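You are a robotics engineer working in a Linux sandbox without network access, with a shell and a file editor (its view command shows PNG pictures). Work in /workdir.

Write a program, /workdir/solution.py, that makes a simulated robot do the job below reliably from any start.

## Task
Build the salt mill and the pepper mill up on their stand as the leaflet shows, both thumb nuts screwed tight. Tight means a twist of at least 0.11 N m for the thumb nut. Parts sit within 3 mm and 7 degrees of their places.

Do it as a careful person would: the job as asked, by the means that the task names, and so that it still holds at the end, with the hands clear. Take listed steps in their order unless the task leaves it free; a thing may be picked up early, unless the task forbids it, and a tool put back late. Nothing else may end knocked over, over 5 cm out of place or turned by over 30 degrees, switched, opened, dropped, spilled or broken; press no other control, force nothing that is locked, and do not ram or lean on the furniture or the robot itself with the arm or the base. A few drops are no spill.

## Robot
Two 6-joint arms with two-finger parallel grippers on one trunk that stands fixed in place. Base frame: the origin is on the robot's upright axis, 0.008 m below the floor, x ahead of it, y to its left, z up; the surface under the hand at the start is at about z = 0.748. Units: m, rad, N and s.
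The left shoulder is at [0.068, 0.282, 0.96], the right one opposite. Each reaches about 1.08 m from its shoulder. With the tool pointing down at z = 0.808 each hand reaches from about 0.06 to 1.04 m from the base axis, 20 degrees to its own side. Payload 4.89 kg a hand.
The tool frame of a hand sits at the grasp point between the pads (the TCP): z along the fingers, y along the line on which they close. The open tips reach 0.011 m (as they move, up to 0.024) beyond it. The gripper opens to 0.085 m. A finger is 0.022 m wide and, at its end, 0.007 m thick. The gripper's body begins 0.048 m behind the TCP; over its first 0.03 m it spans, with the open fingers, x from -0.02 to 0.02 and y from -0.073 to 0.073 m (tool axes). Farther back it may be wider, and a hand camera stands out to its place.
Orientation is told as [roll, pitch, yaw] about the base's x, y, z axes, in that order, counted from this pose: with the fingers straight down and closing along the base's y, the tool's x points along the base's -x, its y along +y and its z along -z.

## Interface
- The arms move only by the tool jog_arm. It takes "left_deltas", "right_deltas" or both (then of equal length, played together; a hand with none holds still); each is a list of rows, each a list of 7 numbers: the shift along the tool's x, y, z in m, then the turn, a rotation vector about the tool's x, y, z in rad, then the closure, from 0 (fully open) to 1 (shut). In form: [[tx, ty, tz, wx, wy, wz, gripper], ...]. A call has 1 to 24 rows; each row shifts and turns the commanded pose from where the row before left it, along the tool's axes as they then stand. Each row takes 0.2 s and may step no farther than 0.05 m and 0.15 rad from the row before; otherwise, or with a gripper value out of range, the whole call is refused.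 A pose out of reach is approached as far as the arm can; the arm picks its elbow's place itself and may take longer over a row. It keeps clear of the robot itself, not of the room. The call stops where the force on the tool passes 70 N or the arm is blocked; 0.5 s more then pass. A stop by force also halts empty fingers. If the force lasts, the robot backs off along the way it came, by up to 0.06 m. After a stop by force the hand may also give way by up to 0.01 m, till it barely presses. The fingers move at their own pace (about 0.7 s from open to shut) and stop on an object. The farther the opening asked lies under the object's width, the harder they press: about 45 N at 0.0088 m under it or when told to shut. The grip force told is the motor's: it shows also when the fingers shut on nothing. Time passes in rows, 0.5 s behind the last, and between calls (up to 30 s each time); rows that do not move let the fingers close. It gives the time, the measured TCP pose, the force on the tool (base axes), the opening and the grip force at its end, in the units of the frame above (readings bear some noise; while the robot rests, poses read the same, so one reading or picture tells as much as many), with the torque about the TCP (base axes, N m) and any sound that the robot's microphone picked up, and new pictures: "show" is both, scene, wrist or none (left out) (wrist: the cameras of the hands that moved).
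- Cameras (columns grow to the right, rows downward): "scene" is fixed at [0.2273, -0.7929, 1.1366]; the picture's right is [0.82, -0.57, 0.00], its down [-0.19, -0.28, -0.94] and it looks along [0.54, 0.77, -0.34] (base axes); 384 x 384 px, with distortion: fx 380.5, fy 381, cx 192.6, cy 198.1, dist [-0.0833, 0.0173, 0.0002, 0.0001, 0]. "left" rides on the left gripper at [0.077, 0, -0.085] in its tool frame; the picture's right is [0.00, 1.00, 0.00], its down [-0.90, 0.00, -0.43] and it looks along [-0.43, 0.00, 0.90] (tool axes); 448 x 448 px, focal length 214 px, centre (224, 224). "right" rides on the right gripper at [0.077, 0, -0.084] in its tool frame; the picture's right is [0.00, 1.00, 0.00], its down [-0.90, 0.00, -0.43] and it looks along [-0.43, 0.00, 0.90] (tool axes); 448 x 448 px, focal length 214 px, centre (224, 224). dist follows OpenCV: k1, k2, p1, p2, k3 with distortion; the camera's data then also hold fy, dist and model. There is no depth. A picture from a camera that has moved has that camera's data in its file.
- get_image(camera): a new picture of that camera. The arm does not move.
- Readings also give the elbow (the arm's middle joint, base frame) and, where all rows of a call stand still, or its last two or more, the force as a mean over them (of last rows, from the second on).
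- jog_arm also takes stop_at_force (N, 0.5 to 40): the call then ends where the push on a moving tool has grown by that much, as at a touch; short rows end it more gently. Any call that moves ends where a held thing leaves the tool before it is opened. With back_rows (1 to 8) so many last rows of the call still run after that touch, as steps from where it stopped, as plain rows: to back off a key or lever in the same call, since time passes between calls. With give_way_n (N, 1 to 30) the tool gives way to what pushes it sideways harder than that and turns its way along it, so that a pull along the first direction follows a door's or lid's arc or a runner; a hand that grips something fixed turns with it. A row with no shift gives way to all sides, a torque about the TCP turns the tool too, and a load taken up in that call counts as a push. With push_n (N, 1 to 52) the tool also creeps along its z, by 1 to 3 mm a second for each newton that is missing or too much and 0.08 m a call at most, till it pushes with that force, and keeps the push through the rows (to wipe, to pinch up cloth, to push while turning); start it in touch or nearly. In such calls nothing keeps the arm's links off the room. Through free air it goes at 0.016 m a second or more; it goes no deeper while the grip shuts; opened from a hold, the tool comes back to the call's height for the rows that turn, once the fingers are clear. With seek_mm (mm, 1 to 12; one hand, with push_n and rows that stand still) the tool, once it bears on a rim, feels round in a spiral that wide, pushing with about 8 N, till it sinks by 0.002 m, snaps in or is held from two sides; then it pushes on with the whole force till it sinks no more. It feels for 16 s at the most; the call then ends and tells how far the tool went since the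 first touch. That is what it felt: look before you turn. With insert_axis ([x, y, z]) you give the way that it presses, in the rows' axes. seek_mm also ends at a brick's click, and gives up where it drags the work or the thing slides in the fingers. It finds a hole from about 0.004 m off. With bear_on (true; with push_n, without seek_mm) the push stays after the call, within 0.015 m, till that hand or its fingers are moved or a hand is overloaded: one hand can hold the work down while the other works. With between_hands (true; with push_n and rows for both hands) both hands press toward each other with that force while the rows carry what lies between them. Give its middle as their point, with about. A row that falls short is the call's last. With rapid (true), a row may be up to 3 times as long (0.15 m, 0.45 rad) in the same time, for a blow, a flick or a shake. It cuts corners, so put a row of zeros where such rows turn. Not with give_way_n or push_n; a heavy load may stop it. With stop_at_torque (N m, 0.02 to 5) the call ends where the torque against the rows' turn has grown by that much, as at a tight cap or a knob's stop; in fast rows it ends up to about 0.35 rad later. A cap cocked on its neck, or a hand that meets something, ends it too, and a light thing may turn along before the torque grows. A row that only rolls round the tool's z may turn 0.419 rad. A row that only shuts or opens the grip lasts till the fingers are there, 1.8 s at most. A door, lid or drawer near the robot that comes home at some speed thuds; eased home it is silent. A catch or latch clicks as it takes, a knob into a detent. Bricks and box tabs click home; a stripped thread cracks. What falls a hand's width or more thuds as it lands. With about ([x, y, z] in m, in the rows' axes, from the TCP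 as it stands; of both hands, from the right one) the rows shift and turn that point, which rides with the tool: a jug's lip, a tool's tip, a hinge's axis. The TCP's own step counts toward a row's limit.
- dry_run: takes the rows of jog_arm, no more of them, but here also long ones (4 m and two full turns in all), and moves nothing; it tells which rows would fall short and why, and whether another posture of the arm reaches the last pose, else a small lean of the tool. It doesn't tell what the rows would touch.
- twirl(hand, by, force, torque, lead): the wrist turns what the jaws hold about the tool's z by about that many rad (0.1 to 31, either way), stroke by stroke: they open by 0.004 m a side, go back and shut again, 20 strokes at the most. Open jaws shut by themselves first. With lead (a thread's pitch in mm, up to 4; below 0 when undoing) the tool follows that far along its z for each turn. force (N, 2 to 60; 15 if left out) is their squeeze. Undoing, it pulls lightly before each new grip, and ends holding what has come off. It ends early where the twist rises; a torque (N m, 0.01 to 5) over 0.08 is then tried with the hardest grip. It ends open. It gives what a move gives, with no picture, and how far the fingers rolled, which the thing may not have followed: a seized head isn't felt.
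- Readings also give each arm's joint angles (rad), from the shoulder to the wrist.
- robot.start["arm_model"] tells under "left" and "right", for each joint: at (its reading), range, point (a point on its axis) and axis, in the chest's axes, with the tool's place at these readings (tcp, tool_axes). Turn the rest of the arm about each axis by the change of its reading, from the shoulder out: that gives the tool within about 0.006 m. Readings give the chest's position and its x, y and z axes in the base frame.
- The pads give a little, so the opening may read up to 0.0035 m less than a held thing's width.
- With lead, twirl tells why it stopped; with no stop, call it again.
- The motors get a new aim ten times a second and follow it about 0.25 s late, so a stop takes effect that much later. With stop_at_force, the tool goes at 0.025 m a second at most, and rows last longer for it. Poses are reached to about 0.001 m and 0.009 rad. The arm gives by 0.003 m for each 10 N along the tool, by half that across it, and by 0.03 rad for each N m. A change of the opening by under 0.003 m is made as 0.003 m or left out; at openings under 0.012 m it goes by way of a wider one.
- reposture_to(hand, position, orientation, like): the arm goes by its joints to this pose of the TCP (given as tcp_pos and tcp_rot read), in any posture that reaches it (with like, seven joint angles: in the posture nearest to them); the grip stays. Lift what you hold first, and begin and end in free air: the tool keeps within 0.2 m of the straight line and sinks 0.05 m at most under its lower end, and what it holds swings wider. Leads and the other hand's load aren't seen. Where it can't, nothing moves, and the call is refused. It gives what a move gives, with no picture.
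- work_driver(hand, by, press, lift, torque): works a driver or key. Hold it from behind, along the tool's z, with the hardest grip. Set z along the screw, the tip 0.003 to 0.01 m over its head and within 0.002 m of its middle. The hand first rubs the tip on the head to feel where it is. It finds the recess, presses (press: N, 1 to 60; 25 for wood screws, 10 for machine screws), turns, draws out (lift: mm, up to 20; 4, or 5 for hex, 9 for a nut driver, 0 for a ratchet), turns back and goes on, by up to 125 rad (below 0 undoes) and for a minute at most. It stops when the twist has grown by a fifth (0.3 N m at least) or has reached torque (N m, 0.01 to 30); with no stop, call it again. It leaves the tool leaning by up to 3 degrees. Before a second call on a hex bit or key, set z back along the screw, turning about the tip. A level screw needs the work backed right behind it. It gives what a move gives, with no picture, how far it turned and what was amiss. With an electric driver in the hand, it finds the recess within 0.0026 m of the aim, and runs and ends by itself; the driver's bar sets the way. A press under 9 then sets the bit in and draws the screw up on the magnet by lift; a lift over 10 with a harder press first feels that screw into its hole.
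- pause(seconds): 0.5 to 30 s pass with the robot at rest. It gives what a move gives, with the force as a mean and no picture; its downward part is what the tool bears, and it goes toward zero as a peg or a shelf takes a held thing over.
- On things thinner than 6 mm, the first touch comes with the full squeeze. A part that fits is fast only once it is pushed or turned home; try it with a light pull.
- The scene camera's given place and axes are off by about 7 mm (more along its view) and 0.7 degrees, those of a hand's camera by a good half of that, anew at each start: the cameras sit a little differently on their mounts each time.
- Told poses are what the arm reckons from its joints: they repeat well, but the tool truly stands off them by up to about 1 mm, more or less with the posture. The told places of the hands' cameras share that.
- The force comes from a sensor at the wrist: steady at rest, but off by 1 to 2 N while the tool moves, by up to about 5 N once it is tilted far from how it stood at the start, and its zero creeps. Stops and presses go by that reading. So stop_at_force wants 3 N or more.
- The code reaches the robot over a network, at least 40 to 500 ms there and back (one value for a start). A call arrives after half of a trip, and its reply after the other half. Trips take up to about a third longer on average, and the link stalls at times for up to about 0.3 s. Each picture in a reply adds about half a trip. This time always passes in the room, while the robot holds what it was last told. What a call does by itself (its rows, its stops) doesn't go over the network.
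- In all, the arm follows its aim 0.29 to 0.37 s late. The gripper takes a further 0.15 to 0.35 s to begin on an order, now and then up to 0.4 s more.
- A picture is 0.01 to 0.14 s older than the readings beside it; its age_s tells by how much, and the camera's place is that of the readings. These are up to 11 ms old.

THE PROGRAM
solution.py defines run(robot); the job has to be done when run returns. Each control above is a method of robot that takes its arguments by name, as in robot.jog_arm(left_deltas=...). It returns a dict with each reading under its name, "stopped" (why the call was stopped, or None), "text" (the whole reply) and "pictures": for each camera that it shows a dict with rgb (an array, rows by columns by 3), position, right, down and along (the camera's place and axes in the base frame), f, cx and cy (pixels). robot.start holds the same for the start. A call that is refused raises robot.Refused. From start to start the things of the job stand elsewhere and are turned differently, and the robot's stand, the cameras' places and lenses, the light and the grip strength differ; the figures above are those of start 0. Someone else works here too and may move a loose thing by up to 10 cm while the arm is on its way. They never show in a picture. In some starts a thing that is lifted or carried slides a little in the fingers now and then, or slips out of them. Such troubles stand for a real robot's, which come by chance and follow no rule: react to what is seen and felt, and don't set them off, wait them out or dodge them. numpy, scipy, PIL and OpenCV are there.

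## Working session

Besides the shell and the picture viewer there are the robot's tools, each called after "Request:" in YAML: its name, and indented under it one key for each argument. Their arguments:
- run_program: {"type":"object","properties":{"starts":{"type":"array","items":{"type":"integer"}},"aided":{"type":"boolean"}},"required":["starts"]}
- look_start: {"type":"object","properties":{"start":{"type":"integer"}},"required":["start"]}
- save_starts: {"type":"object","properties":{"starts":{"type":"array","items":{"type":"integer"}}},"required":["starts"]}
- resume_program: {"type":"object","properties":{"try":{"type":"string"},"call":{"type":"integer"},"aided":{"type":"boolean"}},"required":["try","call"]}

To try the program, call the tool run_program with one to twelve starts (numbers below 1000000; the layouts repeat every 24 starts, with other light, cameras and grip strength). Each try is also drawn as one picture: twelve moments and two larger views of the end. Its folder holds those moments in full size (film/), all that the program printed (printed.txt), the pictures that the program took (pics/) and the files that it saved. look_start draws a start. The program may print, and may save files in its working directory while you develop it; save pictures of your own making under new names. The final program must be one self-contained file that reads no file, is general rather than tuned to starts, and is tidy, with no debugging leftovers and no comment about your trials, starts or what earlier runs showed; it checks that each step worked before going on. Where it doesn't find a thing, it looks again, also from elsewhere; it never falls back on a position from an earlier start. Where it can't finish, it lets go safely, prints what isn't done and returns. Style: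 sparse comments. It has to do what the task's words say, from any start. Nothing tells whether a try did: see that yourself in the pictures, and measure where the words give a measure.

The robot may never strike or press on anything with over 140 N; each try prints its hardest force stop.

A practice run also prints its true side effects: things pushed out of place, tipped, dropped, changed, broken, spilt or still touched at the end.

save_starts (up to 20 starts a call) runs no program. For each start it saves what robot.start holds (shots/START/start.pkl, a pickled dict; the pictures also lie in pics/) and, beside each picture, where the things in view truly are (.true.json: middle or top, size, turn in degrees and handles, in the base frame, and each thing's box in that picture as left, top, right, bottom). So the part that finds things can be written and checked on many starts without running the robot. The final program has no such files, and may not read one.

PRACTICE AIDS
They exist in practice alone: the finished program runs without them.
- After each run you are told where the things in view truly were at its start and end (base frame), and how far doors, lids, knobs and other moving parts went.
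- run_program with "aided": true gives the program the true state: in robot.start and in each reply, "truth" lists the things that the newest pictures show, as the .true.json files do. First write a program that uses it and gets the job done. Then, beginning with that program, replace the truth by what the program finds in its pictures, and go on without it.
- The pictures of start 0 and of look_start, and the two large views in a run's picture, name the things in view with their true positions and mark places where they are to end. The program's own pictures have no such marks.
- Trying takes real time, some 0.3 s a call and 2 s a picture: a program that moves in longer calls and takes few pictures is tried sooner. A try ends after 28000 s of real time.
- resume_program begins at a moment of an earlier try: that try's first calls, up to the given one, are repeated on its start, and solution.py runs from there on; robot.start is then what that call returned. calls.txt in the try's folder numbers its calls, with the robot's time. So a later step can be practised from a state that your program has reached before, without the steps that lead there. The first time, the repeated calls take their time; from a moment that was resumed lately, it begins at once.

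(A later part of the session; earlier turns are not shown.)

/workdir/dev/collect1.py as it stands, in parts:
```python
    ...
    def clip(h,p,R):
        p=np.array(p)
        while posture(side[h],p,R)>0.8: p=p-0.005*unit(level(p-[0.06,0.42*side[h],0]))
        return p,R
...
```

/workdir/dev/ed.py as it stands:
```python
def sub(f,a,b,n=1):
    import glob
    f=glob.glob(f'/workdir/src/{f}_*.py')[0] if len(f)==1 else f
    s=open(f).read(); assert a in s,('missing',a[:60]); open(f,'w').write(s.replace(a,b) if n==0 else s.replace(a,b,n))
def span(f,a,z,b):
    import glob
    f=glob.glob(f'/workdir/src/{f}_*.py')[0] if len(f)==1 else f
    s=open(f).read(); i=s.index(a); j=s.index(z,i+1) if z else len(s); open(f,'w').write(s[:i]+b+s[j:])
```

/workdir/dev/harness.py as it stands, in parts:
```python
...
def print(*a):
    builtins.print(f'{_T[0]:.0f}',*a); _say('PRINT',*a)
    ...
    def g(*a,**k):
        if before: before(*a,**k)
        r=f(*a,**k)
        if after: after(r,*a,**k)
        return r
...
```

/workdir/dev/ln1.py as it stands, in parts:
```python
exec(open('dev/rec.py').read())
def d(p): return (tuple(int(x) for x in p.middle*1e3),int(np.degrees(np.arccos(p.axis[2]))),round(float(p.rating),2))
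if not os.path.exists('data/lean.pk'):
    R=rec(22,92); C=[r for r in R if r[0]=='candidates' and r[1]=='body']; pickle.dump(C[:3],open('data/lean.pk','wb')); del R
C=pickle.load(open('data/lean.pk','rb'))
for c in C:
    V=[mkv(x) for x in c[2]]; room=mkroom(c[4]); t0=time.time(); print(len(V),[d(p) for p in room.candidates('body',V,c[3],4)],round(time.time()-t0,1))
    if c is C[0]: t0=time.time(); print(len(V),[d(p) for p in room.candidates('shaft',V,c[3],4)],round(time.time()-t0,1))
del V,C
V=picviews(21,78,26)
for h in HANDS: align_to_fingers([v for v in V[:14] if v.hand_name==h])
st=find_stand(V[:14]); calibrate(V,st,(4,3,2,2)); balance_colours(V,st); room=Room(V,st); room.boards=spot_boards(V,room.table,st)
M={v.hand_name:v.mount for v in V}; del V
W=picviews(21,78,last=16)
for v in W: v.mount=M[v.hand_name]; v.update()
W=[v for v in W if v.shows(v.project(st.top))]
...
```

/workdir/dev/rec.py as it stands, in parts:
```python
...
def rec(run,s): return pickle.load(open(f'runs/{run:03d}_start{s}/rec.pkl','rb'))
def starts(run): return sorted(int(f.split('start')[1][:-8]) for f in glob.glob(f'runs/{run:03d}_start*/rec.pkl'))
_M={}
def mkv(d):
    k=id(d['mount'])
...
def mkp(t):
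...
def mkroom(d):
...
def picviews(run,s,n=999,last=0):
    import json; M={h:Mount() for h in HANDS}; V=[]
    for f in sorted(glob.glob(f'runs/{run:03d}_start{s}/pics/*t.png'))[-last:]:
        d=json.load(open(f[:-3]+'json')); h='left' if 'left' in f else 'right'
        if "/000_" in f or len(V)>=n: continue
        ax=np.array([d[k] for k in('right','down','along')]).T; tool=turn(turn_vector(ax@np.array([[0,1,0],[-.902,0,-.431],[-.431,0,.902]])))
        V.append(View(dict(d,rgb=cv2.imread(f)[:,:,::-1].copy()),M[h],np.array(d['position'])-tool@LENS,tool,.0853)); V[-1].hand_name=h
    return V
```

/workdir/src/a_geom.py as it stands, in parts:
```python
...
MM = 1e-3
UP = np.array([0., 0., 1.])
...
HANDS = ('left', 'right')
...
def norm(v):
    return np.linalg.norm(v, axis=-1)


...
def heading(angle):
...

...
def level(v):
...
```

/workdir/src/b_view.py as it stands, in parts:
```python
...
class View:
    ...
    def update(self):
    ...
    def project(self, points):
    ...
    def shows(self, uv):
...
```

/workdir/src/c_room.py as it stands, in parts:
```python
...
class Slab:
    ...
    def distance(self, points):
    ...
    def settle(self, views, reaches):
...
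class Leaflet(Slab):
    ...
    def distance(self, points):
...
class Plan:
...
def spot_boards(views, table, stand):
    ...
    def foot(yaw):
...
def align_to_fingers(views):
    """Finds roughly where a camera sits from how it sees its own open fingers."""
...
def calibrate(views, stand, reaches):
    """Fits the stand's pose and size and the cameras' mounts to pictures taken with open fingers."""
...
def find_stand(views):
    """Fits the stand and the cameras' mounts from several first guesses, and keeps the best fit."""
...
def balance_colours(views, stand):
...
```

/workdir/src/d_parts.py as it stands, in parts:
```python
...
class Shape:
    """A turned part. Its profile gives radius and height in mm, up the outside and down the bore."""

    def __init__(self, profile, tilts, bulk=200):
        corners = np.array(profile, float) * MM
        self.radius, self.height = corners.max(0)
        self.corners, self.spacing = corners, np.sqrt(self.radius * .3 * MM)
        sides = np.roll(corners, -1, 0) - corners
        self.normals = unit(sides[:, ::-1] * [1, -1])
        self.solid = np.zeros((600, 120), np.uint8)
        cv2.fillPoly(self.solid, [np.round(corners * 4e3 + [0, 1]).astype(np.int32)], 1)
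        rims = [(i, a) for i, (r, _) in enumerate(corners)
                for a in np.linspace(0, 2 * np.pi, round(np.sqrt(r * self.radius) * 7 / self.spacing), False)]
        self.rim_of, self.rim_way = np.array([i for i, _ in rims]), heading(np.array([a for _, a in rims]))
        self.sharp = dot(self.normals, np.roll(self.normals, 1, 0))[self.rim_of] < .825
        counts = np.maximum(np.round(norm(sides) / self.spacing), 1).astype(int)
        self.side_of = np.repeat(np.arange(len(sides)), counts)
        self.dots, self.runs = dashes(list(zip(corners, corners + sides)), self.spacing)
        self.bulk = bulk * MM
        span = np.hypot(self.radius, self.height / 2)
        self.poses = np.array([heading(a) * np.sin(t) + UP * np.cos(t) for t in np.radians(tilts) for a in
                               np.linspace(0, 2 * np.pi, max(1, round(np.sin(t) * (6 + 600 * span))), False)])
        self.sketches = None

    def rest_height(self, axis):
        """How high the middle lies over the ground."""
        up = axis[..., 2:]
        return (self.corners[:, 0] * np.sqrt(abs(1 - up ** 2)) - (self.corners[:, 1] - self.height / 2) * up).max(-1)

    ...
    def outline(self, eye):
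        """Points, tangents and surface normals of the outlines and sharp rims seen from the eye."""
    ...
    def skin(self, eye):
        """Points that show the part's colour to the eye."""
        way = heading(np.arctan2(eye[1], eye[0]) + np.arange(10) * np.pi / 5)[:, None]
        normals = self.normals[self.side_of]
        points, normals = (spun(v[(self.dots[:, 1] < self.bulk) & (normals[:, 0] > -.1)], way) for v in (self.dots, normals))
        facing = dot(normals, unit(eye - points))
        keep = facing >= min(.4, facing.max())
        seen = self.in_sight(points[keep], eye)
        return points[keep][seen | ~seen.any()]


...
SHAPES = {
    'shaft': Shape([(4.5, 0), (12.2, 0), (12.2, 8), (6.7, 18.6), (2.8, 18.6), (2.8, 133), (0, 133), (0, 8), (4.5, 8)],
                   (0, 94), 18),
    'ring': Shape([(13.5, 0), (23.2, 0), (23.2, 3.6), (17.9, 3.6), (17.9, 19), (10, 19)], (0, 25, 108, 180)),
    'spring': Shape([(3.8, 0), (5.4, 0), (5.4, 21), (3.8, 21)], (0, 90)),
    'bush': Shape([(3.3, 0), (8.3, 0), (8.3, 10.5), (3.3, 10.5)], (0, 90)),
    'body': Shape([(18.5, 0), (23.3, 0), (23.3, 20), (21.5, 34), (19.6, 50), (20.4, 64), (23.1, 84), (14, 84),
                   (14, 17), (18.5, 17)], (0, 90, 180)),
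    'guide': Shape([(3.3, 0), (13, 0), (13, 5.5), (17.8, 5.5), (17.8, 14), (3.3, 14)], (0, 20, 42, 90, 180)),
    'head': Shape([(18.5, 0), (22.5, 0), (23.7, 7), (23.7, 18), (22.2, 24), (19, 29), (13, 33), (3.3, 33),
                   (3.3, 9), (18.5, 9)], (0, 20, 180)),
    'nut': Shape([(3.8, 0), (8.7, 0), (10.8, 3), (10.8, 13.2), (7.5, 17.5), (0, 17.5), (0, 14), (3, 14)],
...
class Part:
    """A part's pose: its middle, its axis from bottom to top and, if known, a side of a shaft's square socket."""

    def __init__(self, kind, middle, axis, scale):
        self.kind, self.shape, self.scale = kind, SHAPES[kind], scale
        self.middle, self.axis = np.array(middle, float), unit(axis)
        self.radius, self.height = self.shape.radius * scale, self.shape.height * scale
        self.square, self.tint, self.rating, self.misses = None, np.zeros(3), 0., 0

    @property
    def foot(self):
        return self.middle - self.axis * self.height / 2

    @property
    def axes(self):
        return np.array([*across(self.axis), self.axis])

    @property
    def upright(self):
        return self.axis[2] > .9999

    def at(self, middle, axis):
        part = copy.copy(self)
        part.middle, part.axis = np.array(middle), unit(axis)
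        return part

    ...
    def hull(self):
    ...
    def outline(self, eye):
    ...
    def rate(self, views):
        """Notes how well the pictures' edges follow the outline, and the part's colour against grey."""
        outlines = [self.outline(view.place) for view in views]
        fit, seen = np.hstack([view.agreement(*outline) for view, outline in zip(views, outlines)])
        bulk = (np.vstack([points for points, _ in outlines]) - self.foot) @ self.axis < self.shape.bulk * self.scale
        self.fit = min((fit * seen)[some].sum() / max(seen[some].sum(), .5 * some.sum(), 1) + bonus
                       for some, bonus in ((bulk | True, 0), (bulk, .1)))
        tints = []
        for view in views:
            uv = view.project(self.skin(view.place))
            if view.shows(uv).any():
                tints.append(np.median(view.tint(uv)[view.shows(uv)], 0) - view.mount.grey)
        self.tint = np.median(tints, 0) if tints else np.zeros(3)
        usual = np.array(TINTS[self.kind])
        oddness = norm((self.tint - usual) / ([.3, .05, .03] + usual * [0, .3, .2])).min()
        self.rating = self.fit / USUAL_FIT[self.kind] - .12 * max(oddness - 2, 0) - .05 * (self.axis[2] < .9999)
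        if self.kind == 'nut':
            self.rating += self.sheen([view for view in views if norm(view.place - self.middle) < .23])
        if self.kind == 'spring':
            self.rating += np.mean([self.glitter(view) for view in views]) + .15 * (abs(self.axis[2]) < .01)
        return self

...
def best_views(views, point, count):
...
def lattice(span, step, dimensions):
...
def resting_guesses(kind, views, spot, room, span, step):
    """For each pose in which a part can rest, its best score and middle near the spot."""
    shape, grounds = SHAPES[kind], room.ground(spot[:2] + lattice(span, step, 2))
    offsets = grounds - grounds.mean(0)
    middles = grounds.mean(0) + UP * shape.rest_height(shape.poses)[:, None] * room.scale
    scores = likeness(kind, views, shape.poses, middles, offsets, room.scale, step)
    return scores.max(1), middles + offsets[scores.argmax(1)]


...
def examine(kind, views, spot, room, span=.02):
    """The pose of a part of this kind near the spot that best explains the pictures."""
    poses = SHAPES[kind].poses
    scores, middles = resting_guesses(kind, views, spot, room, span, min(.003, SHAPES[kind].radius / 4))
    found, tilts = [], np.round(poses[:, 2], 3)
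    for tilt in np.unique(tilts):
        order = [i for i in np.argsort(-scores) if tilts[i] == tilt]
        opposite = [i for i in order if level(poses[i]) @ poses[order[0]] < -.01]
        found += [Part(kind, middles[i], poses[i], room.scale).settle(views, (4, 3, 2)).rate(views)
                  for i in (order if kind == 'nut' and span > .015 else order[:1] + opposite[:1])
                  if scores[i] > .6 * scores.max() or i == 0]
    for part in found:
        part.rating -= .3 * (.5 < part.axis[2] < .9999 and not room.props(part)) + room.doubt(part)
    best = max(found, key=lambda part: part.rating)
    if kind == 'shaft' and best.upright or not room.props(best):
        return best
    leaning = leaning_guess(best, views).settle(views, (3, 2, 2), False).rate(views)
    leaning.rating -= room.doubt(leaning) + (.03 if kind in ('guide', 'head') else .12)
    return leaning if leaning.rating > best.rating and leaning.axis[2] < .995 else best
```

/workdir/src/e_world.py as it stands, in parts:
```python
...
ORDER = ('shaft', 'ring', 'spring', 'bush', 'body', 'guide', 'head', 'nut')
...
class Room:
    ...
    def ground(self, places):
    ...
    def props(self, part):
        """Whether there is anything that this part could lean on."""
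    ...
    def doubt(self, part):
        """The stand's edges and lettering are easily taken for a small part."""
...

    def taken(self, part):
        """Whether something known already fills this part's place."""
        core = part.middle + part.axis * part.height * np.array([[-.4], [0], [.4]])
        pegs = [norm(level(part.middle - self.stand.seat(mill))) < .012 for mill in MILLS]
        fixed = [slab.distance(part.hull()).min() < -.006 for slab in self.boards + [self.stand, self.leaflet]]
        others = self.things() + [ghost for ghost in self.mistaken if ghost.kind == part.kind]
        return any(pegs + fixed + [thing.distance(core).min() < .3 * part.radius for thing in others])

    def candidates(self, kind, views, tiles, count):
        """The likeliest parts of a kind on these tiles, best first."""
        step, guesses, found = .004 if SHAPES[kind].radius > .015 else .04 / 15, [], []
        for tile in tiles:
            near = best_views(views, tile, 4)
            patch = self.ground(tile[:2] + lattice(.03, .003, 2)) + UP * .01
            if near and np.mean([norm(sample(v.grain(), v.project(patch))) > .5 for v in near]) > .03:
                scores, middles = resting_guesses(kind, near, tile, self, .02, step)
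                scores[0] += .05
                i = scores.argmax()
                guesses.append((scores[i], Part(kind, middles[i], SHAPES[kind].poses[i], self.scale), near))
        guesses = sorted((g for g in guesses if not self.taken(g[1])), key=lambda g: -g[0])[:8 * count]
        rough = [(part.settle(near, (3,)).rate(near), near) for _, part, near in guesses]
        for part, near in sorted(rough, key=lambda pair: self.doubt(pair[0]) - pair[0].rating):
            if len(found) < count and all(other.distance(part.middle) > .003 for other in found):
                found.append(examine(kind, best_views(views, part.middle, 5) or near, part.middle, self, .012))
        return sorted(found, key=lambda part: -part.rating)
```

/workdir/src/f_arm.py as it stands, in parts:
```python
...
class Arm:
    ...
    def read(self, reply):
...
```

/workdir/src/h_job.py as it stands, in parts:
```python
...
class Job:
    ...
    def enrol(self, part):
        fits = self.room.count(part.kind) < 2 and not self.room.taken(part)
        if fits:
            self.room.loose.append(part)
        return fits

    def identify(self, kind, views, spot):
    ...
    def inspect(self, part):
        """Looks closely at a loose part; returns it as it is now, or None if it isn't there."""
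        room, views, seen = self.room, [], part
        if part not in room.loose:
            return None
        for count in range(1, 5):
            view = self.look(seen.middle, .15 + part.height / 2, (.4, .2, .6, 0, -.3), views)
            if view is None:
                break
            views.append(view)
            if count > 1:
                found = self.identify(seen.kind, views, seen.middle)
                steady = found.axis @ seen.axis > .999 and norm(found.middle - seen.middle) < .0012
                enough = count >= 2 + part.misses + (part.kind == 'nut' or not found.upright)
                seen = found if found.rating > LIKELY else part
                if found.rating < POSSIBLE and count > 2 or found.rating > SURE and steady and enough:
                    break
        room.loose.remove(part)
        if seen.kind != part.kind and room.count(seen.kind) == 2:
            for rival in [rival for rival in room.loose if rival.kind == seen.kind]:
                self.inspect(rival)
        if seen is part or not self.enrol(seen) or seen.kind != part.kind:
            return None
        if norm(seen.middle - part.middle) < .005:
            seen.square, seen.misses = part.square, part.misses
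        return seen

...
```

```bash
cd /workdir && export OMP_NUM_THREADS=1 && PYTHONPATH=dev python3 - <<'E'
from ed import *
sub('d','''    """A turned part. Its profile gives radius and height in mm, up the outside and down the bore."""

    def __init__(self, profile, tilts, bulk=200):''','''    """A turned part. Its profile gives radius and height in mm, up the outside and down the bore.

    Tilts are in degrees: those at which it rests on level ground, and those at which it needs a prop.
    """

    def __init__(self, profile, tilts, propped=(), bulk=200):''')
span('d','''        self.poses = np.array([heading(a)''','''        self.sketches = None''','''        self.tilts = np.radians(tilts)
        self.poses = np.array([heading(a) * np.sin(t) + UP * np.cos(t) for t in np.radians(tilts + propped) for a in
                               np.linspace(0, 2 * np.pi, max(1, round(np.sin(t) * (6 + 600 * span))), False)])
''')
sub('d',"(0, 94), 18)","(0, 94), (76, 83, 89, 101), 18)")
sub('d',"(0, 25, 108, 180))","(0, 108, 180), (25,))")
sub('d',"(18.5, 17)], (0, 90, 180))","(18.5, 17)], (0, 90, 180), (70, 80, 100, 110))")
sub('d',"(0, 20, 42, 90, 180))","(0, 90, 180), (20, 42))")
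sub('d',"(0, 20, 180))","(0, 90, 180), (20,))")
span('d','''    shape, grounds = SHAPES[kind], room.ground(''','''    offsets = grounds''','''    shape, grounds = SHAPES[kind], room.ground(spot[:2] + lattice(span, step, 2))
    if kind == 'shaft':
        grounds = np.vstack([grounds, level(grounds[grounds[:, 2] > room.table]) + UP * room.table])
''')
sub('d',"        part.rating -= .3 * (.5 < part.axis[2] < .9999 and not room.props(part)) + room.doubt(part)\n",
"        part.rating -= .3 * (part.needs_prop and not room.props(part)) + room.doubt(part)\n")
sub('d','''    def at(self, middle, axis):''','''    @property
    def needs_prop(self):
        return abs(np.arctan2(norm(self.axis[:2]), self.axis[2]) - self.shape.tilts).min() > .03

    def at(self, middle, axis):''')
E
python3 dev/ln1.py
```

```text
21 [((593, -366, 806), 0, 1.15), ((544, 185, 806), 0, 0.97), ((738, -20, 780), 80, 0.44), ((728, -126, 787), 70, 0.21)] 6.0
21 [((761, -292, 833), 0, 0.93), ((699, 199, 833), 0, 0.78), ((708, 328, 755), 93, 0.51), ((487, 256, 761), 89, 0.34)] 13.6
3 [((545, 7, 787), 70, 0.72), ((544, -59, 780), 80, 0.2), ((642, -28, 802), 80, 0.17), ((596, -44, 815), 0, 0.16)] 1.6
16 [((546, 7, 787), 70, 0.77), ((780, -225, 785), 89, 0.2), ((551, -55, 772), 90, 0.12), ((570, -151, 780), 80, 0.11)] 3.6
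7 [((706, 154, 777), 76, 0.5), ((751, 183, 768), 93, 0.49), ((770, -206, 782), 83, 0.3), ((657, -54, 844), 0, 0.27)] 6.4 true 722 61 773, 629 -131 773
```

```bash
cd /workdir && export OMP_NUM_THREADS=1 && cat > dev/ln2.py <<'E'
exec(open('dev/rec.py').read())
def d(p): return (tuple(int(x) for x in p.middle*1e3),int(np.degrees(np.arccos(p.axis[2]))),round(float(p.rating),2))
V=picviews(21,78,26)
for h in HANDS: align_to_fingers([v for v in V[:14] if v.hand_name==h])
st=find_stand(V[:14]); calibrate(V,st,(4,3,2,2)); balance_colours(V,st); room=Room(V,st); room.boards=spot_boards(V,room.table,st)
M={v.hand_name:v.mount for v in V}; del V
W=picviews(21,78,last=16)
for v in W: v.mount=M[v.hand_name]; v.update()
W=[v for v in W if v.shows(v.project(st.top))]
pickle.dump((W,room),open('data/lean78.pk','wb'))
rows=[]
for t in ([.722,.061,.773],[.629,-.131,.773]):
    t=np.array(t); U=best_views(W,t,5); p=examine('shaft',U,t,room,.012); print(d(p),room.taken(p),p.fit,p.tint); row=[]
    for v in U:
        im=cv2.resize(v.rgb[:,:,::-1],None,fx=2,fy=2)
        for u in v.project(p.outline(v.place)[0]): cv2.circle(im,tuple(np.int32(u*2+1)),0,(0,255,0))
        row.append(cv2.getRectSubPix(im,(300,300),tuple(v.project(t)*2)))
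    rows.append(np.hstack((row*5)[:5]))
cv2.imwrite('m.png',np.vstack(rows))
E
python3 dev/ln2.py
```

```text
((726, 54, 761), 89, 0.44) True 0.2721916792143094 [0.16 0.31 0.12]
((625, -142, 755), 93, 0.03) True 0.1725178724244833 [-0.08  0.53  0.24]
```

View /workdir/m.png

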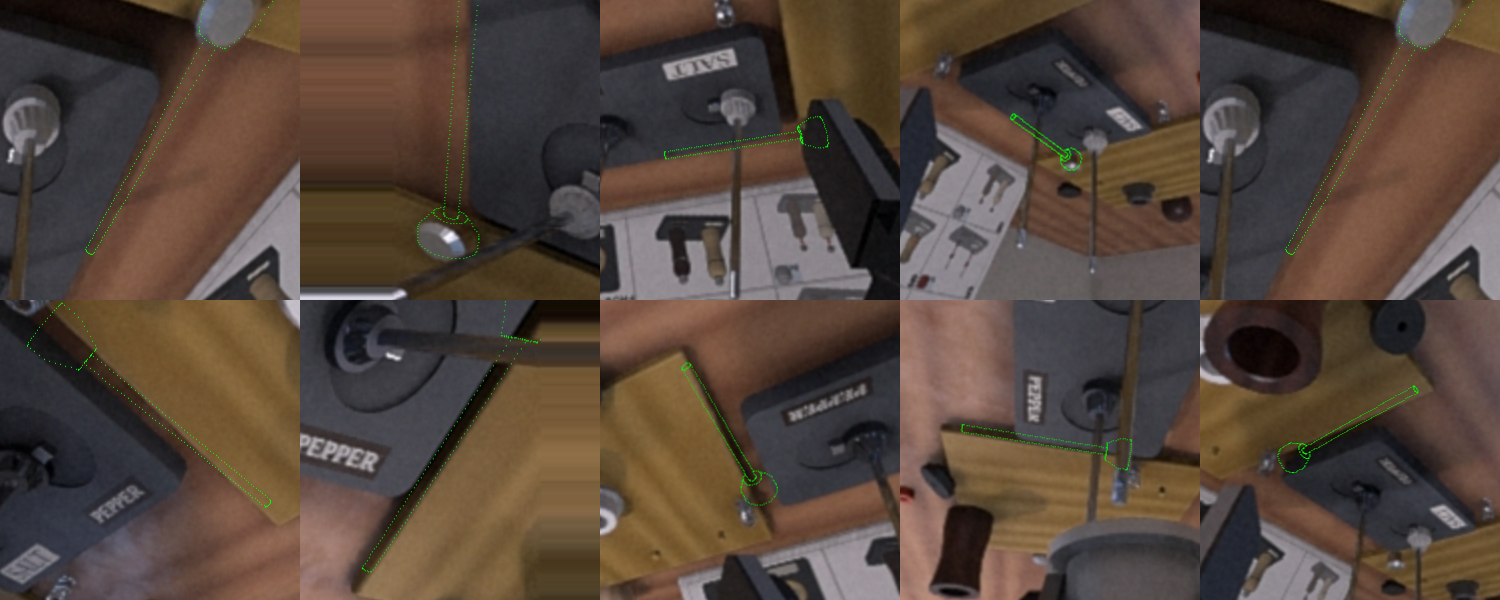

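```bash
cd /workdir && export OMP_NUM_THREADS=1 && PYTHONPATH=dev python3 - <<'E'
from ed import *
sub('/workdir/dev/rec.py',"pics/*t.png'))[-last:]","pics/*t.png'),key=lambda f:int(os.path.basename(f).split('_')[0]))[-last:]")
sub('e','''        fixed = [slab.distance(part.hull()).min() < -.006 for slab in self.boards + [self.stand, self.leaflet]]
''','')
sub('e','''        return any(pegs + fixed + [thing.distance(core).min() < .3 * part.radius for thing in others])
''','''        return self.sunk(part) or any(pegs + [thing.distance(core).min() < .3 * part.radius for thing in others])
''')
sub('e','''    def taken(self, part):''','''    def sunk(self, part):
        points = np.vstack([part.hull(), part.middle])
        return any(slab.distance(points).min() < -.006 for slab in self.boards + [self.stand, self.leaflet])

    def taken(self, part):''')
sub('d',"        part.rating -= .3 * (part.needs_prop and not room.props(part)) + room.doubt(part)\n",
"        part.rating -= .3 * (part.needs_prop and not room.props(part)) + .2 * room.sunk(part) + room.doubt(part)\n")
E
python3 dev/ln2.py; python3 dev/ln1.py | tail -1
```

```text
((720, 61, 771), 97, 0.96) False 0.7037881596042646 [0.47 0.15 0.05]
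((628, -130, 772), 96, 0.6) False 0.5571339952741485 [-0.27 -0.01  0.  ]
9 [((722, -16, 769), 89, 0.32), ((529, -153, 755), 93, 0.25), ((448, -148, 755), 93, 0.12), ((626, -18, 778), 93, -0.1)] 7.8 true 722 61 773, 629 -131 773
```

View /workdir/m.png

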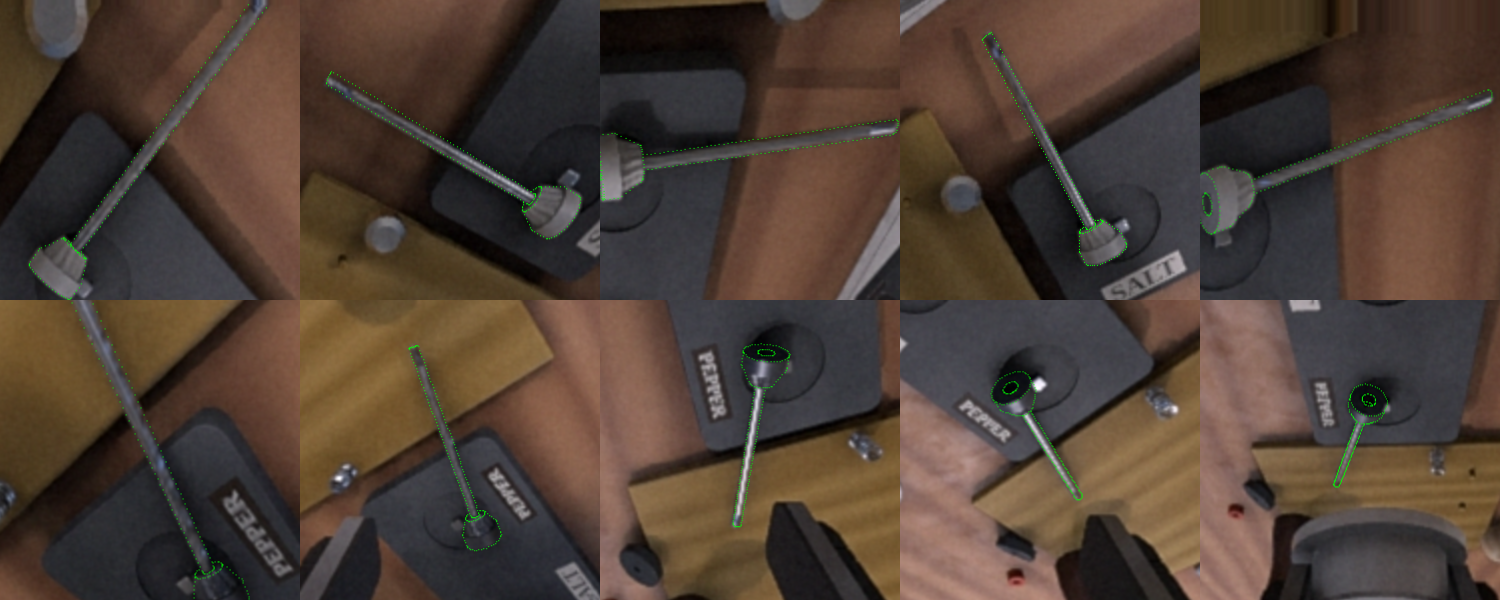

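```bash
cd /workdir && export OMP_NUM_THREADS=1 && PYTHONPATH=dev python3 - <<'E'
from ed import *
sub('d','''    if kind == 'shaft':
        grounds = np.vstack([grounds, level(grounds[grounds[:, 2] > room.table]) + UP * room.table])
''','')
sub('d','''    middles = grounds.mean(0) + UP * shape.rest_height(shape.poses)[:, None] * room.scale
''','''    overhang = level(shape.poses) * (shape.height - shape.bulk) / 2
    middles = grounds.mean(0) + (UP * shape.rest_height(shape.poses)[:, None] + overhang) * room.scale
''')
sub('d',"        self.bulk = bulk * MM\n","        self.bulk = min(bulk * MM, self.height)\n")
sub('d','''        up = axis[..., 2:]
        return (self.corners[:, 0] * np.sqrt(abs(1 - up ** 2)) - (self.corners[:, 1] - self.height / 2) * up).max(-1)''',
'''        up, (r, z) = axis[..., 2:], self.corners[self.corners[:, 1] <= self.bulk].T
        return (r * np.sqrt(abs(1 - up ** 2)) - (z - self.height / 2) * up).max(-1)''')
sub('d',"(self.dots[:, 1] < self.bulk)","(self.dots[:, 1] <= self.bulk)")
sub('d',"@ self.axis < self.shape.bulk * self.scale\n","@ self.axis < self.shape.bulk * self.scale + 1e-6\n")
sub('d','''    Tilts are in degrees: those at which it rests on level ground, and those at which it needs a prop.
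''','''    Tilts are in degrees: those at which it rests on level ground, and those at which it needs a prop.
    Its weight and its colour lie in its bulk, which reaches so many mm up from its foot.
''')
sub('d','''    @property
    def axes(self):''','''    @property
    def spot(self):
        return self.foot + self.axis * self.shape.bulk * self.scale / 2

    @property
    def axes(self):''')
sub('d',"(76, 83, 89, 101)","(76, 83, 89, 98, 102)")
sub('e',"or near, part.middle, self, .012)","or near, part.spot, self, .012)")
sub('h',"self.identify(seen.kind, views, seen.middle)","self.identify(seen.kind, views, seen.spot)")
E
python3 dev/ln1.py; grep -n "def fake" -A12 dev/mock.py
```

```text
21 [((593, -366, 806), 0, 1.15), ((544, 185, 806), 0, 0.97), ((738, -20, 780), 80, 0.44), ((728, -126, 787), 70, 0.21)] 5.5
21 [((761, -292, 833), 0, 0.93), ((699, 199, 833), 0, 0.78), ((708, 334, 755), 93, 0.64), ((572, -37, 769), 101, 0.17)] 12.1
3 [((545, 7, 787), 70, 0.72), ((544, -59, 780), 80, 0.2), ((642, -28, 802), 80, 0.17), ((596, -44, 815), 0, 0.16)] 1.4
16 [((546, 7, 787), 70, 0.77), ((780, -225, 785), 89, 0.2), ((551, -55, 772), 90, 0.12), ((570, -151, 780), 80, 0.11)] 3.6
9 [((720, 61, 771), 97, 0.95), ((627, -129, 778), 93, 0.6), ((658, 109, 763), 97, 0.43), ((597, -55, 768), 90, 0.17)] 6.0 true 722 61 773, 629 -131 773
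22:def fake(kind,views,spot,room,*a):
23-    p=min([p for p in room.loose if p.kind==kind],key=lambda p:norm(p.middle-spot)); q=Part(kind,p.middle,p.axis,p.scale); q.tint=p.tint; q.rating=1
24-    if getattr(p,'handled',0):
25-        q.axis=UP if q.axis[2]>.8 else unit(level(q.axis)); q.middle[2]=room.table+q.shape.rest_height(q.axis)*q.scale
26-    return q
27-for s in map(int,sys.argv[1:]):
28-    f=f'data/room{s}.pk'; examine=_ex; Part.rate=_rate
29-    if not os.path.exists(f):
30-        d,mk,st=setup(s); V=[mk(c) for c in d['survey']]; room=Room(V,st); room.boards=spot_boards(V,room.table,st)
31-        for k in ('ring','body','head','guide','bush','shaft','nut','spring'): room.loose+=[p for p in room.candidates(k,V,room.tiles(st.top,.66,.04),5) if not room.taken(p)][:2]
32-        pickle.dump((room,{k:v for k,v in d['start'].items() if k!='pictures'}),open(f,'wb'))
33-    room,start=pickle.load(open(f,'rb')); job=Job(Mock(start)); job.room=room; job.active=job.arms[0]; out=[]; t0=time.time()
34-    for p in room.loose:
```

```bash
cd /workdir && export OMP_NUM_THREADS=1 && PYTHONPATH=dev python3 - <<'E'
from ed import *
sub('d',"    leaning.rating -= room.doubt(leaning) + (.03 if kind in ('guide', 'head') else .12)\n",
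"""    leans_easily = kind in ('guide', 'head') or kind in ('shaft', 'body') and abs(best.axis[2]) < .5
    leaning.rating -= room.doubt(leaning) + (.03 if leans_easily else .12)
""")
E
cat > dev/reg.py <<'E'
# regression of examine / survey candidates against recorded results: reg.py run part kinds
exec(open('dev/rec.py').read())
def d(p): return (tuple(int(x) for x in p.middle*1e3),int(np.degrees(np.arccos(p.axis[2].clip(-1,1)))),round(float(p.rating),2))
run=int(sys.argv[1]); kinds=sys.argv[3:] or ORDER
for s in starts(run)[int(sys.argv[2])::2]:
    R=rec(run,s); n=0; first=set()
    for r in R:
        if r[0]=='examine' and r[1] in kinds:
            old=mkp(r[5]); new=examine(r[1],[mkv(x) for x in r[2]],old.spot if r[1]=='shaft' else r[3],mkroom(r[4])); n+=1
            if max(old.rating,new.rating)>.45 and (norm(old.middle-new.middle)>.001 or old.axis@new.axis<.999): print(' ',s,r[1],len(r[2]),d(old),d(new))
        if r[0]=='candidates' and r[1] in ('shaft','body','head') and r[1] not in first:
            if not first: V=[mkv(x) for x in r[2]]
            first.add(r[1]); print('  c',s,r[1],[d(p)[1:] for p in mkroom(r[4]).candidates(r[1],V,r[3],5)][:4])
    print(s,n,flush=True); del R,V; _M.clear()
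E
(timeout 570 python3 dev/reg.py 22 0 > /tmp/a.txt 2>&1 &  timeout 570 python3 dev/reg.py 22 1 > /tmp/b.txt 2>&1; wait); cat /tmp/a.txt /tmp/b.txt
```

```text
  c 72 shaft [(0, 0.93), (0, 0.68), (101, 0.35), (94, 0.09)]
  c 72 body [(0, 0.94), (0, 0.84), (80, 0.32), (80, 0.22)]
  c 72 head [(0, 0.99), (25, 0.95), (0, 0.51), (0, 0.48)]
72 30
  c 74 shaft [(0, 0.97), (0, 0.79), (83, 0.41), (101, 0.14)]
  c 74 body [(0, 0.95), (0, 0.94), (88, 0.31), (0, 0.31)]
  c 74 head [(0, 0.98), (17, 0.89), (0, 0.53), (0, 0.51)]
74 33
  c 83 shaft [(0, 1.03), (0, 0.83), (93, 0.26), (92, 0.24)]
  c 83 body [(90, 0.91), (90, 0.78), (89, 0.32), (0, 0.29)]
  c 83 head [(0, 1.06), (0, 0.9), (0, 0.65), (90, 0.54)]
83 36
  c 89 shaft [(0, 0.91), (0, 0.76), (84, 0.26), (97, 0.18)]
  c 89 body [(0, 0.96), (90, 0.95), (71, 0.39), (90, 0.28)]
  c 89 head [(0, 1.0), (0, 0.98), (0, 0.54), (90, 0.54)]
89 22
  c 92 shaft [(0, 0.93), (0, 0.78), (93, 0.64), (101, 0.17)]
  c 92 body [(0, 1.15), (0, 0.97), (80, 0.44), (80, 0.41)]
  c 92 head [(0, 0.99), (15, 0.77), (0, 0.52), (0, 0.46)]
92 12
  c 94 shaft [(0, 1.06), (0, 0.79), (93, 0.53), (93, 0.15)]
  c 94 body [(0, 1.08), (0, 0.98), (108, 0.34), (99, 0.33)]
  c 94 head [(0, 1.01), (0, 0.91), (0, 0.55), (0, 0.51)]
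94 23
  c 73 shaft [(0, 0.9), (0, 0.85), (93, 0.58), (93, 0.44)]
  c 73 body [(0, 1.06), (0, 1.02), (0, 0.31), (90, 0.26)]
  c 73 head [(18, 0.93), (0, 0.9), (0, 0.59), (0, 0.52)]
73 24
  c 77 shaft [(0, 1.01), (0, 0.91), (93, 0.53), (101, 0.15)]
  c 77 body [(0, 1.15), (0, 1.04), (80, 0.29), (0, 0.24)]
  c 77 head [(0, 0.85), (0, 0.53), (0, 0.49), (0, 0.43)]
  77 head 2 ((562, 271, 769), 41, 0.72) ((561, 273, 771), 23, 0.88)
77 38
  c 85 shaft [(0, 1.05), (0, 0.97), (90, 0.58), (93, 0.32)]
  c 85 body [(0, 0.98), (90, 0.91), (89, 0.39), (0, 0.27)]
  c 85 head [(0, 1.09), (18, 1.0), (89, 0.53), (0, 0.5)]
85 32
  c 91 shaft [(0, 1.17), (0, 1.01), (86, 0.35), (93, 0.32)]
  c 91 body [(0, 0.98), (0, 0.88), (85, 0.52), (86, 0.45)]
  c 91 head [(0, 1.01), (0, 0.77), (86, 0.43), (89, 0.43)]
  91 shaft 2 ((512, 39, 746), 93, 0.02) ((574, 13, 812), 0, 0.83)
91 50
  c 93 shaft [(0, 0.9), (0, 0.87), (77, 0.13), (83, 0.04)]
  c 93 body [(0, 0.89), (90, 0.86), (70, 0.57), (80, 0.25)]
  c 93 head [(0, 1.03), (0, 1.01), (0, 0.55), (89, 0.51)]
93 30
  c 95 shaft [(0, 1.02), (0, 0.66), (93, 0.21), (97, 0.07)]
  c 95 body [(0, 0.91), (90, 0.81), (89, 0.3), (0, 0.26)]
  c 95 head [(0, 0.83), (38, 0.75), (0, 0.48), (0, 0.44)]
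95 36
```

```bash
cd /workdir && awk '$1>=200 && $1<=480' runs/022_start91/log.txt | grep -v "touch" | cut -c1-170 | head -40; echo; grep -n "head" runs/022_start77/log.txt | cut -c1-170 | head -30
```

```text
200   after shaft[771.9  -5.1 832.6] tilt0 r1.02 b0.79 
200 FIT shaft pepper call 82
212   examine 2 shaft[ 833.8 -305.7  825.2] tilt0 r0.58 b-0.56 
216   examine 3 shaft[ 834.1 -305.5  825.2] tilt0 r0.90 b-0.68 
216   pick right lean 0 tilt 0.0 merit 2.23 held [-0.  -0.  63.8]
232   gripped w -0.8
234   hold shaft[ 762.4 -116.8  874.5] tilt0 r0.90 b-0.68  slide0.0 st0.87
239 PRINT pepper shaft: the shaft hangs too low in the fingers
239   put_down
250 FIT shaft pepper call 105
256   examine 2 shaft[512.5  39.7 746.8] tilt94 r0.02 b-0.55 
260   examine 3 shaft[542.5  58.2 746.8] tilt94 r-0.38 b-0.01 
272   cand shaft 3 [((574, 13), 0.87), ((513, -13), 0.2), ((572, 80), 0.19), ((626, -29), 0.05)]
279   examine 2 shaft[574.4  13.2 812.4] tilt0 r1.15 b-0.63 
279   pick right lean 0 tilt 0.0 merit 2.23 held [ 0.   0.  63.8]
291   gripped w -0.0
294   hold shaft[ 764.3 -115.3  874.7] tilt0 r1.15 b-0.63  slide-0.0 st0.87
425   hold shaft[ 763.4 -116.2  875. ] tilt0 r1.15 b-0.63  slide-0.0 st0.88
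432   seated [0.9 0.  0.2] [0.0, 0.5, 0.9]
432   seated [0.9 0.  0.2] [0.0, 0.5, 0.9]
435   after shaft[ 763.2 -115.8  832.6] tilt0 r0.46 b-0.61 
435 FIT ring salt call 217
444   examine 2 ring[ 708.5 -277.3  761.2] tilt0 r0.69 b0.57 
452   examine 3 ring[ 708.5 -277.7  761.2] tilt0 r0.77 b0.44 
452   pick right lean 0.62 tilt 0.62 merit 0.8 held [ 6.4 -0.  21.2]
467   gripped w 0.0
471   hold ring[771.2  -4.9 953.1] tilt0 r0.77 b0.44  slide0.0 st0.91

6:98   cand head 25 [((774, -432), 0.85), ((588, -342), 0.53), ((586, -249), 0.49), ((676, 203), 0.43), ((637, 140), 0.42)]
9:98   cand head 25 [((685, -139), 0.16), ((540, -348), 0.11), ((658, -136), 0.09), ((558, -290), 0.06), ((782, 292), -0.0)]
138:705 FIT head salt call 378
139:713   cand head 3 [((628, 49), 0.3), ((734, -190), 0.29), ((599, -98), 0.19), ((577, -123), 0.18)]
140:768   cand head 16 [((561, 272), 0.89), ((627, 52), 0.15), ((591, -87), 0.11), ((744, -193), 0.07)]
141:779   examine 2 head[560.5 273.2 770.2] tilt24 r0.83 b-0.41 
142:784   examine 3 head[560.7 272.4 771.1] tilt23 r0.80 b-0.39 
143:789   examine 4 head[560.7 271.9 771.4] tilt23 r0.82 b-0.38 
144:799   examine 2 head[ 774.1 -432.6  762.8] tilt0 r0.84 b0.73 
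147:814   hold head[703.4  29.2 949.6] tilt0 r0.84 b0.73  slide-0.0 st0.88
151:829   after head[702.9  28.7 869.3] tilt0 r0.77 b0.37 
152:829 FIT head pepper call 445
153:836   examine 2 head[562.9 271.  769.1] tilt42 r0.72 b-0.42 
154:839   examine 3 head[561.1 273.  771.4] tilt24 r0.86 b-0.38 
155:852   examine 4 head[560.9 272.9 771.2] tilt24 r0.87 b-0.36 
160:879 FIT head pepper call 470
161:885   examine 2 head[512.5 -59.8 762.8] tilt0 r1.06 b-0.15 
164:901   hold head[684.  -68.7 948.9] tilt0 r1.06 b-0.15  slide0.0 st0.88
167:913   after head[683.7 -69.1 869.3] tilt0 r0.88 b-0.13 
```

```bash
cd /workdir && export OMP_NUM_THREADS=1 && sed -i 's/(0, 90, 180), (20,))/(0, 90, 180), (16, 26, 38))/' src/d_parts.py && cat > /tmp/t.py <<'E'
exec(open('dev/rec.py').read())
def d(p): return (tuple(int(x) for x in p.middle*1e3),int(np.degrees(np.arccos(p.axis[2].clip(-1,1)))),round(float(p.rating),2))
R=rec(22,77); r=[r for r in R if r[0]=='candidates' and r[1]=='head'][0]; V=[mkv(x) for x in r[2]]; room=mkroom(r[4])
t0=time.time(); print([d(p) for p in room.candidates('head',V,r[3],5)],time.time()-t0)
t=np.array([.561,.273,.771]); U=best_views(V,t,5); p=examine('head',U,t,room,.012); print(d(p),room.taken(p),p.fit,p.tint, norm(r[3]-t).min())
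E
python3 /tmp/t.py;  timeout 200 python3 dev/mock2.py 22:92:shaft:94 | uniq | head
```

```text
[((774, -432, 762), 0, 0.85), ((588, -342, 774), 0, 0.53), ((586, -249, 774), 0, 0.49), ((676, 203, 774), 0, 0.43), ((637, 140, 774), 0, 0.42)] 3.9474093914031982
((561, 272, 771), 26, 0.9) False 0.7214693410922832 [-0.24  0.36  0.27] 0.02689891718134731
22:92:shaft:94 23 834 47 side0.74 sha94R0.95 sha94R0.95 gui42L-0.35 hea15L0 nut180R-2.55 nut90R-1.2
```

```bash
cd /workdir && export OMP_NUM_THREADS=1 && cat > /tmp/t.py <<'E'
exec(open('dev/rec.py').read())
def d(p): return (tuple(int(x) for x in p.middle*1e3),int(np.degrees(np.arccos(p.axis[2].clip(-1,1)))),round(float(p.rating),2))
R=rec(22,77); r=[r for r in R if r[0]=='candidates' and r[1]=='head'][1]; V=[mkv(x) for x in r[2]]; room=mkroom(r[4])
t=np.array([.561,.273,.771]); print([d(p)+(p.kind,) for p in room.loose if norm(p.middle-t)<.08])
print([d(p) for p in room.candidates('head',V,r[3],5)])
for tile in r[3][norm(r[3]-t)<.05]:
    near=best_views(V,tile,4); sc,m=resting_guesses('head',near,tile,room,.02,.004); sc[0]+=.05; i=sc.argmax(); p=Part('head',m[i],SHAPES['head'].poses[i],room.scale)
    print(tile,sc[i],d(p),room.taken(p),d(p.settle(near,(3,)).rate(near)))
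E
python3 /tmp/t.py; head -14 runs/022_start77/log.txt | cut -c1-150
```

```text
[]
[((681, -142, 760), 52, 0.24), ((540, -348, 765), 38, 0.11), ((658, -136, 762), 0, 0.09), ((763, 302, 781), 89, 0.02), ((787, 292, 774), 0, -0.04)]
[0.55 0.24 0.75] 0.15054388 ((559, 257, 762), 0, 0.0) True ((558, 258, 762), 0, 0.18)
[0.59 0.24 0.76] 0.16022737 ((591, 233, 774), 0, 0.0) False ((591, 233, 774), 0, -0.05)
[0.55 0.28 0.75] 0.7038032 ((563, 273, 768), 15, 0.0) True ((563, 273, 768), 16, 0.61)
[0.59 0.28 0.76] 0.16659333 ((575, 289, 781), 90, 0.0) False ((575, 289, 781), 89, 0.09)
98   cand shaft 25 [((758, 197), 1.01), ((714, -268), 0.91), ((657, -157), 0.58), ((731, -99), 0.24), ((739, -94), 0.13)]
98   cand ring 25 [((676, 202), 0.96), ((586, -250), 0.96), ((721, -84), 0.19), ((647, -94), 0.07), ((843, 259), -0.3)]
98   cand bush 25 [((475, -48), 0.93), ((461, -326), 0.91), ((557, -10), 0.34), ((587, -249), 0.23), ((670, 331), 0.23)]
98   cand body 25 [((588, -342), 1.15), ((637, 140), 1.04), ((676, 202), 0.24), ((659, -134), 0.2), ((630, 62), 0.16)]
98   cand guide 25 [((842, 256), 1.02), ((722, -159), 0.82), ((670, 205), 0.52), ((586, -244), 0.18), ((641, -61), 0.14)]
98   cand head 25 [((774, -432), 0.85), ((588, -342), 0.53), ((586, -249), 0.49), ((676, 203), 0.43), ((637, 140), 0.42)]
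98   cand nut 25 [((779, 347), 1.11), ((568, 34), 1.11), ((560, -9), 0.6), ((689, -431), 0.51), ((638, -70), 0.49)]
98   cand spring 25 [((558, -9), 1.33), ((688, -432), 0.98), ((569, 34), 0.89), ((784, 351), 0.89), ((654, 18), 0.54)]
98   cand head 25 [((685, -139), 0.16), ((540, -348), 0.11), ((658, -136), 0.09), ((558, -290), 0.06), ((782, 292), -0.0)]
98 survey [693.3 -20.2 766.5] 258.9 1.009 2 15 [142.   18.5 -20.4] 0.22
98 FIT shaft salt call 58
133   examine 2 shaft[758.7 198.  824.7] tilt0 r1.00 b0.54 
133   pick right lean 0.2 tilt 0.2 merit 2.05 held [ 6.3 -0.  55.7]
146   gripped w -0.3
```

```bash
cd /workdir && export OMP_NUM_THREADS=1 && PYTHONPATH=dev python3 - <<'E'
from ed import *
span('e','    def sunk(self, part):','    def taken(self','''    def sunk(self, part, depth=.006):
        points = np.vstack([part.hull(), part.middle])
        return any(slab.distance(points).min() < -depth for slab in self.boards + [self.stand, self.leaflet])

''')
sub('e','return self.sunk(part) or any(pegs','return any(pegs')
sub('e','''        guesses = sorted((g for g in guesses if not self.taken(g[1])), key=lambda g: -g[0])[:8 * count]
        rough = [(part.settle(near, (3,)).rate(near), near) for _, part, near in guesses]
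''','''        guesses.sort(key=lambda guess: -guess[0])
        rough = [(part.settle(near, (3,)).rate(near), near) for _, part, near in guesses[:8 * count]]
''')
sub('e','''                i = scores.argmax()
                guesses.append((scores[i], Part(kind, middles[i], SHAPES[kind].poses[i], self.scale), near))
''','''                part = Part(kind, middles[scores.argmax()], SHAPES[kind].poses[scores.argmax()], self.scale)
                if not (self.taken(part) or self.sunk(part, .006 + .007 * part.needs_prop)):
                    guesses.append((scores.max(), part, near))
''')
sub('h','and not self.room.taken(part)','and not self.room.taken(part) and not self.room.sunk(part)')
E
python3 /tmp/t.py | sed -n 2p;  python3 dev/ln1.py; grep -n "taken" src/*.py dev/mock*.py
```

```text
[((561, 272, 771), 26, 0.9), ((681, -142, 760), 52, 0.24), ((540, -348, 765), 38, 0.11), ((658, -136, 762), 0, 0.09), ((787, 292, 774), 0, -0.04)]
21 [((593, -366, 806), 0, 1.15), ((544, 185, 806), 0, 0.97), ((738, -20, 780), 80, 0.44), ((728, -126, 787), 70, 0.21)] 7.6
21 [((761, -292, 833), 0, 0.93), ((699, 199, 833), 0, 0.78), ((708, 334, 755), 93, 0.64), ((825, -172, 762), 78, 0.61)] 16.6
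3 [((545, 7, 787), 70, 0.72), ((544, -59, 780), 80, 0.2), ((642, -28, 802), 80, 0.17), ((596, -44, 815), 0, 0.16)] 1.9
16 [((546, 7, 787), 70, 0.77), ((776, -225, 772), 73, 0.2), ((551, -55, 772), 90, 0.12), ((570, -151, 780), 80, 0.11)] 4.3
9 [((720, 61, 771), 97, 1.04), ((628, -130, 772), 96, 0.69), ((825, 88, 752), 87, 0.52), ((722, -15, 768), 88, 0.37)] 8.6 true 722 61 773, 629 -131 773
src/c_room.py:254:    """Fits the stand's pose and size and the cameras' mounts to pictures taken with open fingers."""
src/e_world.py:21:        self.mistaken, self.failed_grasps = [], []
src/e_world.py:70:        """The stand's edges and lettering are easily taken for a small part."""
src/e_world.py:84:    def taken(self, part):
src/e_world.py:88:        others = self.things() + [ghost for ghost in self.mistaken if ghost.kind == part.kind]
src/e_world.py:101:                if not (self.taken(part) or self.sunk(part, .006 + .007 * part.needs_prop)):
src/h_job.py:124:        fits = self.room.count(part.kind) < 2 and not self.room.taken(part) and not self.room.sunk(part)
src/h_job.py:163:        """Looks for a missing part in ever wider circles, then among parts taken for something else."""
src/h_job.py:172:        room.mistaken = []
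src/h_job.py:407:            room.mistaken.append(part)
dev/mock.py:31:        for k in ('ring','body','head','guide','bush','shaft','nut','spring'): room.loose+=[p for p in room.candidates(k,V,room.tiles(st.top,.66,.04),5) if not room.taken(p)][:2]
dev/mock.py:35:        p.square=heading(.3) if p.kind=='shaft' else None; p.misses=0; p.rating=1; p.orig=True; room.in_hand=[]; room.mistaken=[]; room.failed_grasps=[]
```

```bash
cd /workdir && for f in runs/02[12]_*/log.txt; do python3 - $f <<'E'
import sys,re
t=open(sys.argv[1]).read().split('\n'); i=[k for k,l in enumerate(t) if ' survey ' in l][-1]
n=t[i].split(']')[1].split()[3]
c=[l.split()[2]+l.split()[3] for l in t[i:] if ' cand ' in l]
low=[l.split()[3].split('[')[0]+re.findall(r' r(-?[\d.]+)',l)[0] for k,l in enumerate(t[:-1]) if 'examine' in l and ' pick ' in t[k+1] and float(re.findall(r' r(-?[\d.]+)',l)[0])<.68 and 'nut' not in l and 'spring' not in l]
if '78' not in sys.argv[1]: print(sys.argv[1][5:-8],n,c,low,'pecks',sum('touch' in a and 'touch' in b for a,b in zip(t,t[1:])),t[-2])
E
done
```

```text
021_start75 16 ['nut3'] [] pecks 4 1320 cpu 81
021_start76 16 [] [] pecks 0 1136 cpu 67
021_start79 16 ['shaft3', 'spring3', 'body3', 'nut3'] [] pecks 3 1652 cpu 96
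021_start80 16 [] [] pecks 0 1301 cpu 67
021_start81 16 ['spring3'] [] pecks 0 1219 cpu 63
021_start82 15 ['spring3'] [] pecks 0 1334 cpu 71
021_start84 16 ['head3'] [] pecks 0 1411 cpu 60
021_start86 16 ['head3'] [] pecks 1 1159 cpu 62
021_start87 16 ['ring3'] [] pecks 4 1186 cpu 68
021_start88 16 ['ring3'] [] pecks 0 1230 cpu 63
021_start90 16 ['spring3', 'spring14'] [] pecks 4 1421 cpu 80
022_start72 16 ['ring3', 'ring3'] [] pecks 2 1299 cpu 90
022_start73 16 [] [] pecks 0 1113 cpu 85
022_start74 16 [] [] pecks 3 1351 cpu 92
022_start77 15 ['ring3', 'spring3', 'head3', 'head16'] [] pecks 1 1330 cpu 96
022_start83 15 ['spring3', 'guide3', 'guide16', 'guide34'] ['guide0.54'] pecks 0 1539 cpu 96
022_start85 16 ['ring3', 'spring3', 'head3'] [] pecks 0 1139 cpu 95
022_start89 16 [] [] pecks 2 1152 cpu 75
022_start91 16 ['shaft3', 'body3', 'body3'] ['guide0.66'] pecks 15 1766 cpu 112
022_start92 16 ['body3', 'body16', 'body33', 'body3', 'body15', 'body34', 'body3', 'body16', 'body35'] [] pecks 12 1123 cpu 95
022_start93 16 ['spring3', 'spring15'] [] pecks 1 1392 cpu 85
022_start94 16 [] [] pecks 0 1125 cpu 75
022_start95 16 ['spring3'] [] pecks 2 1310 cpu 92
```

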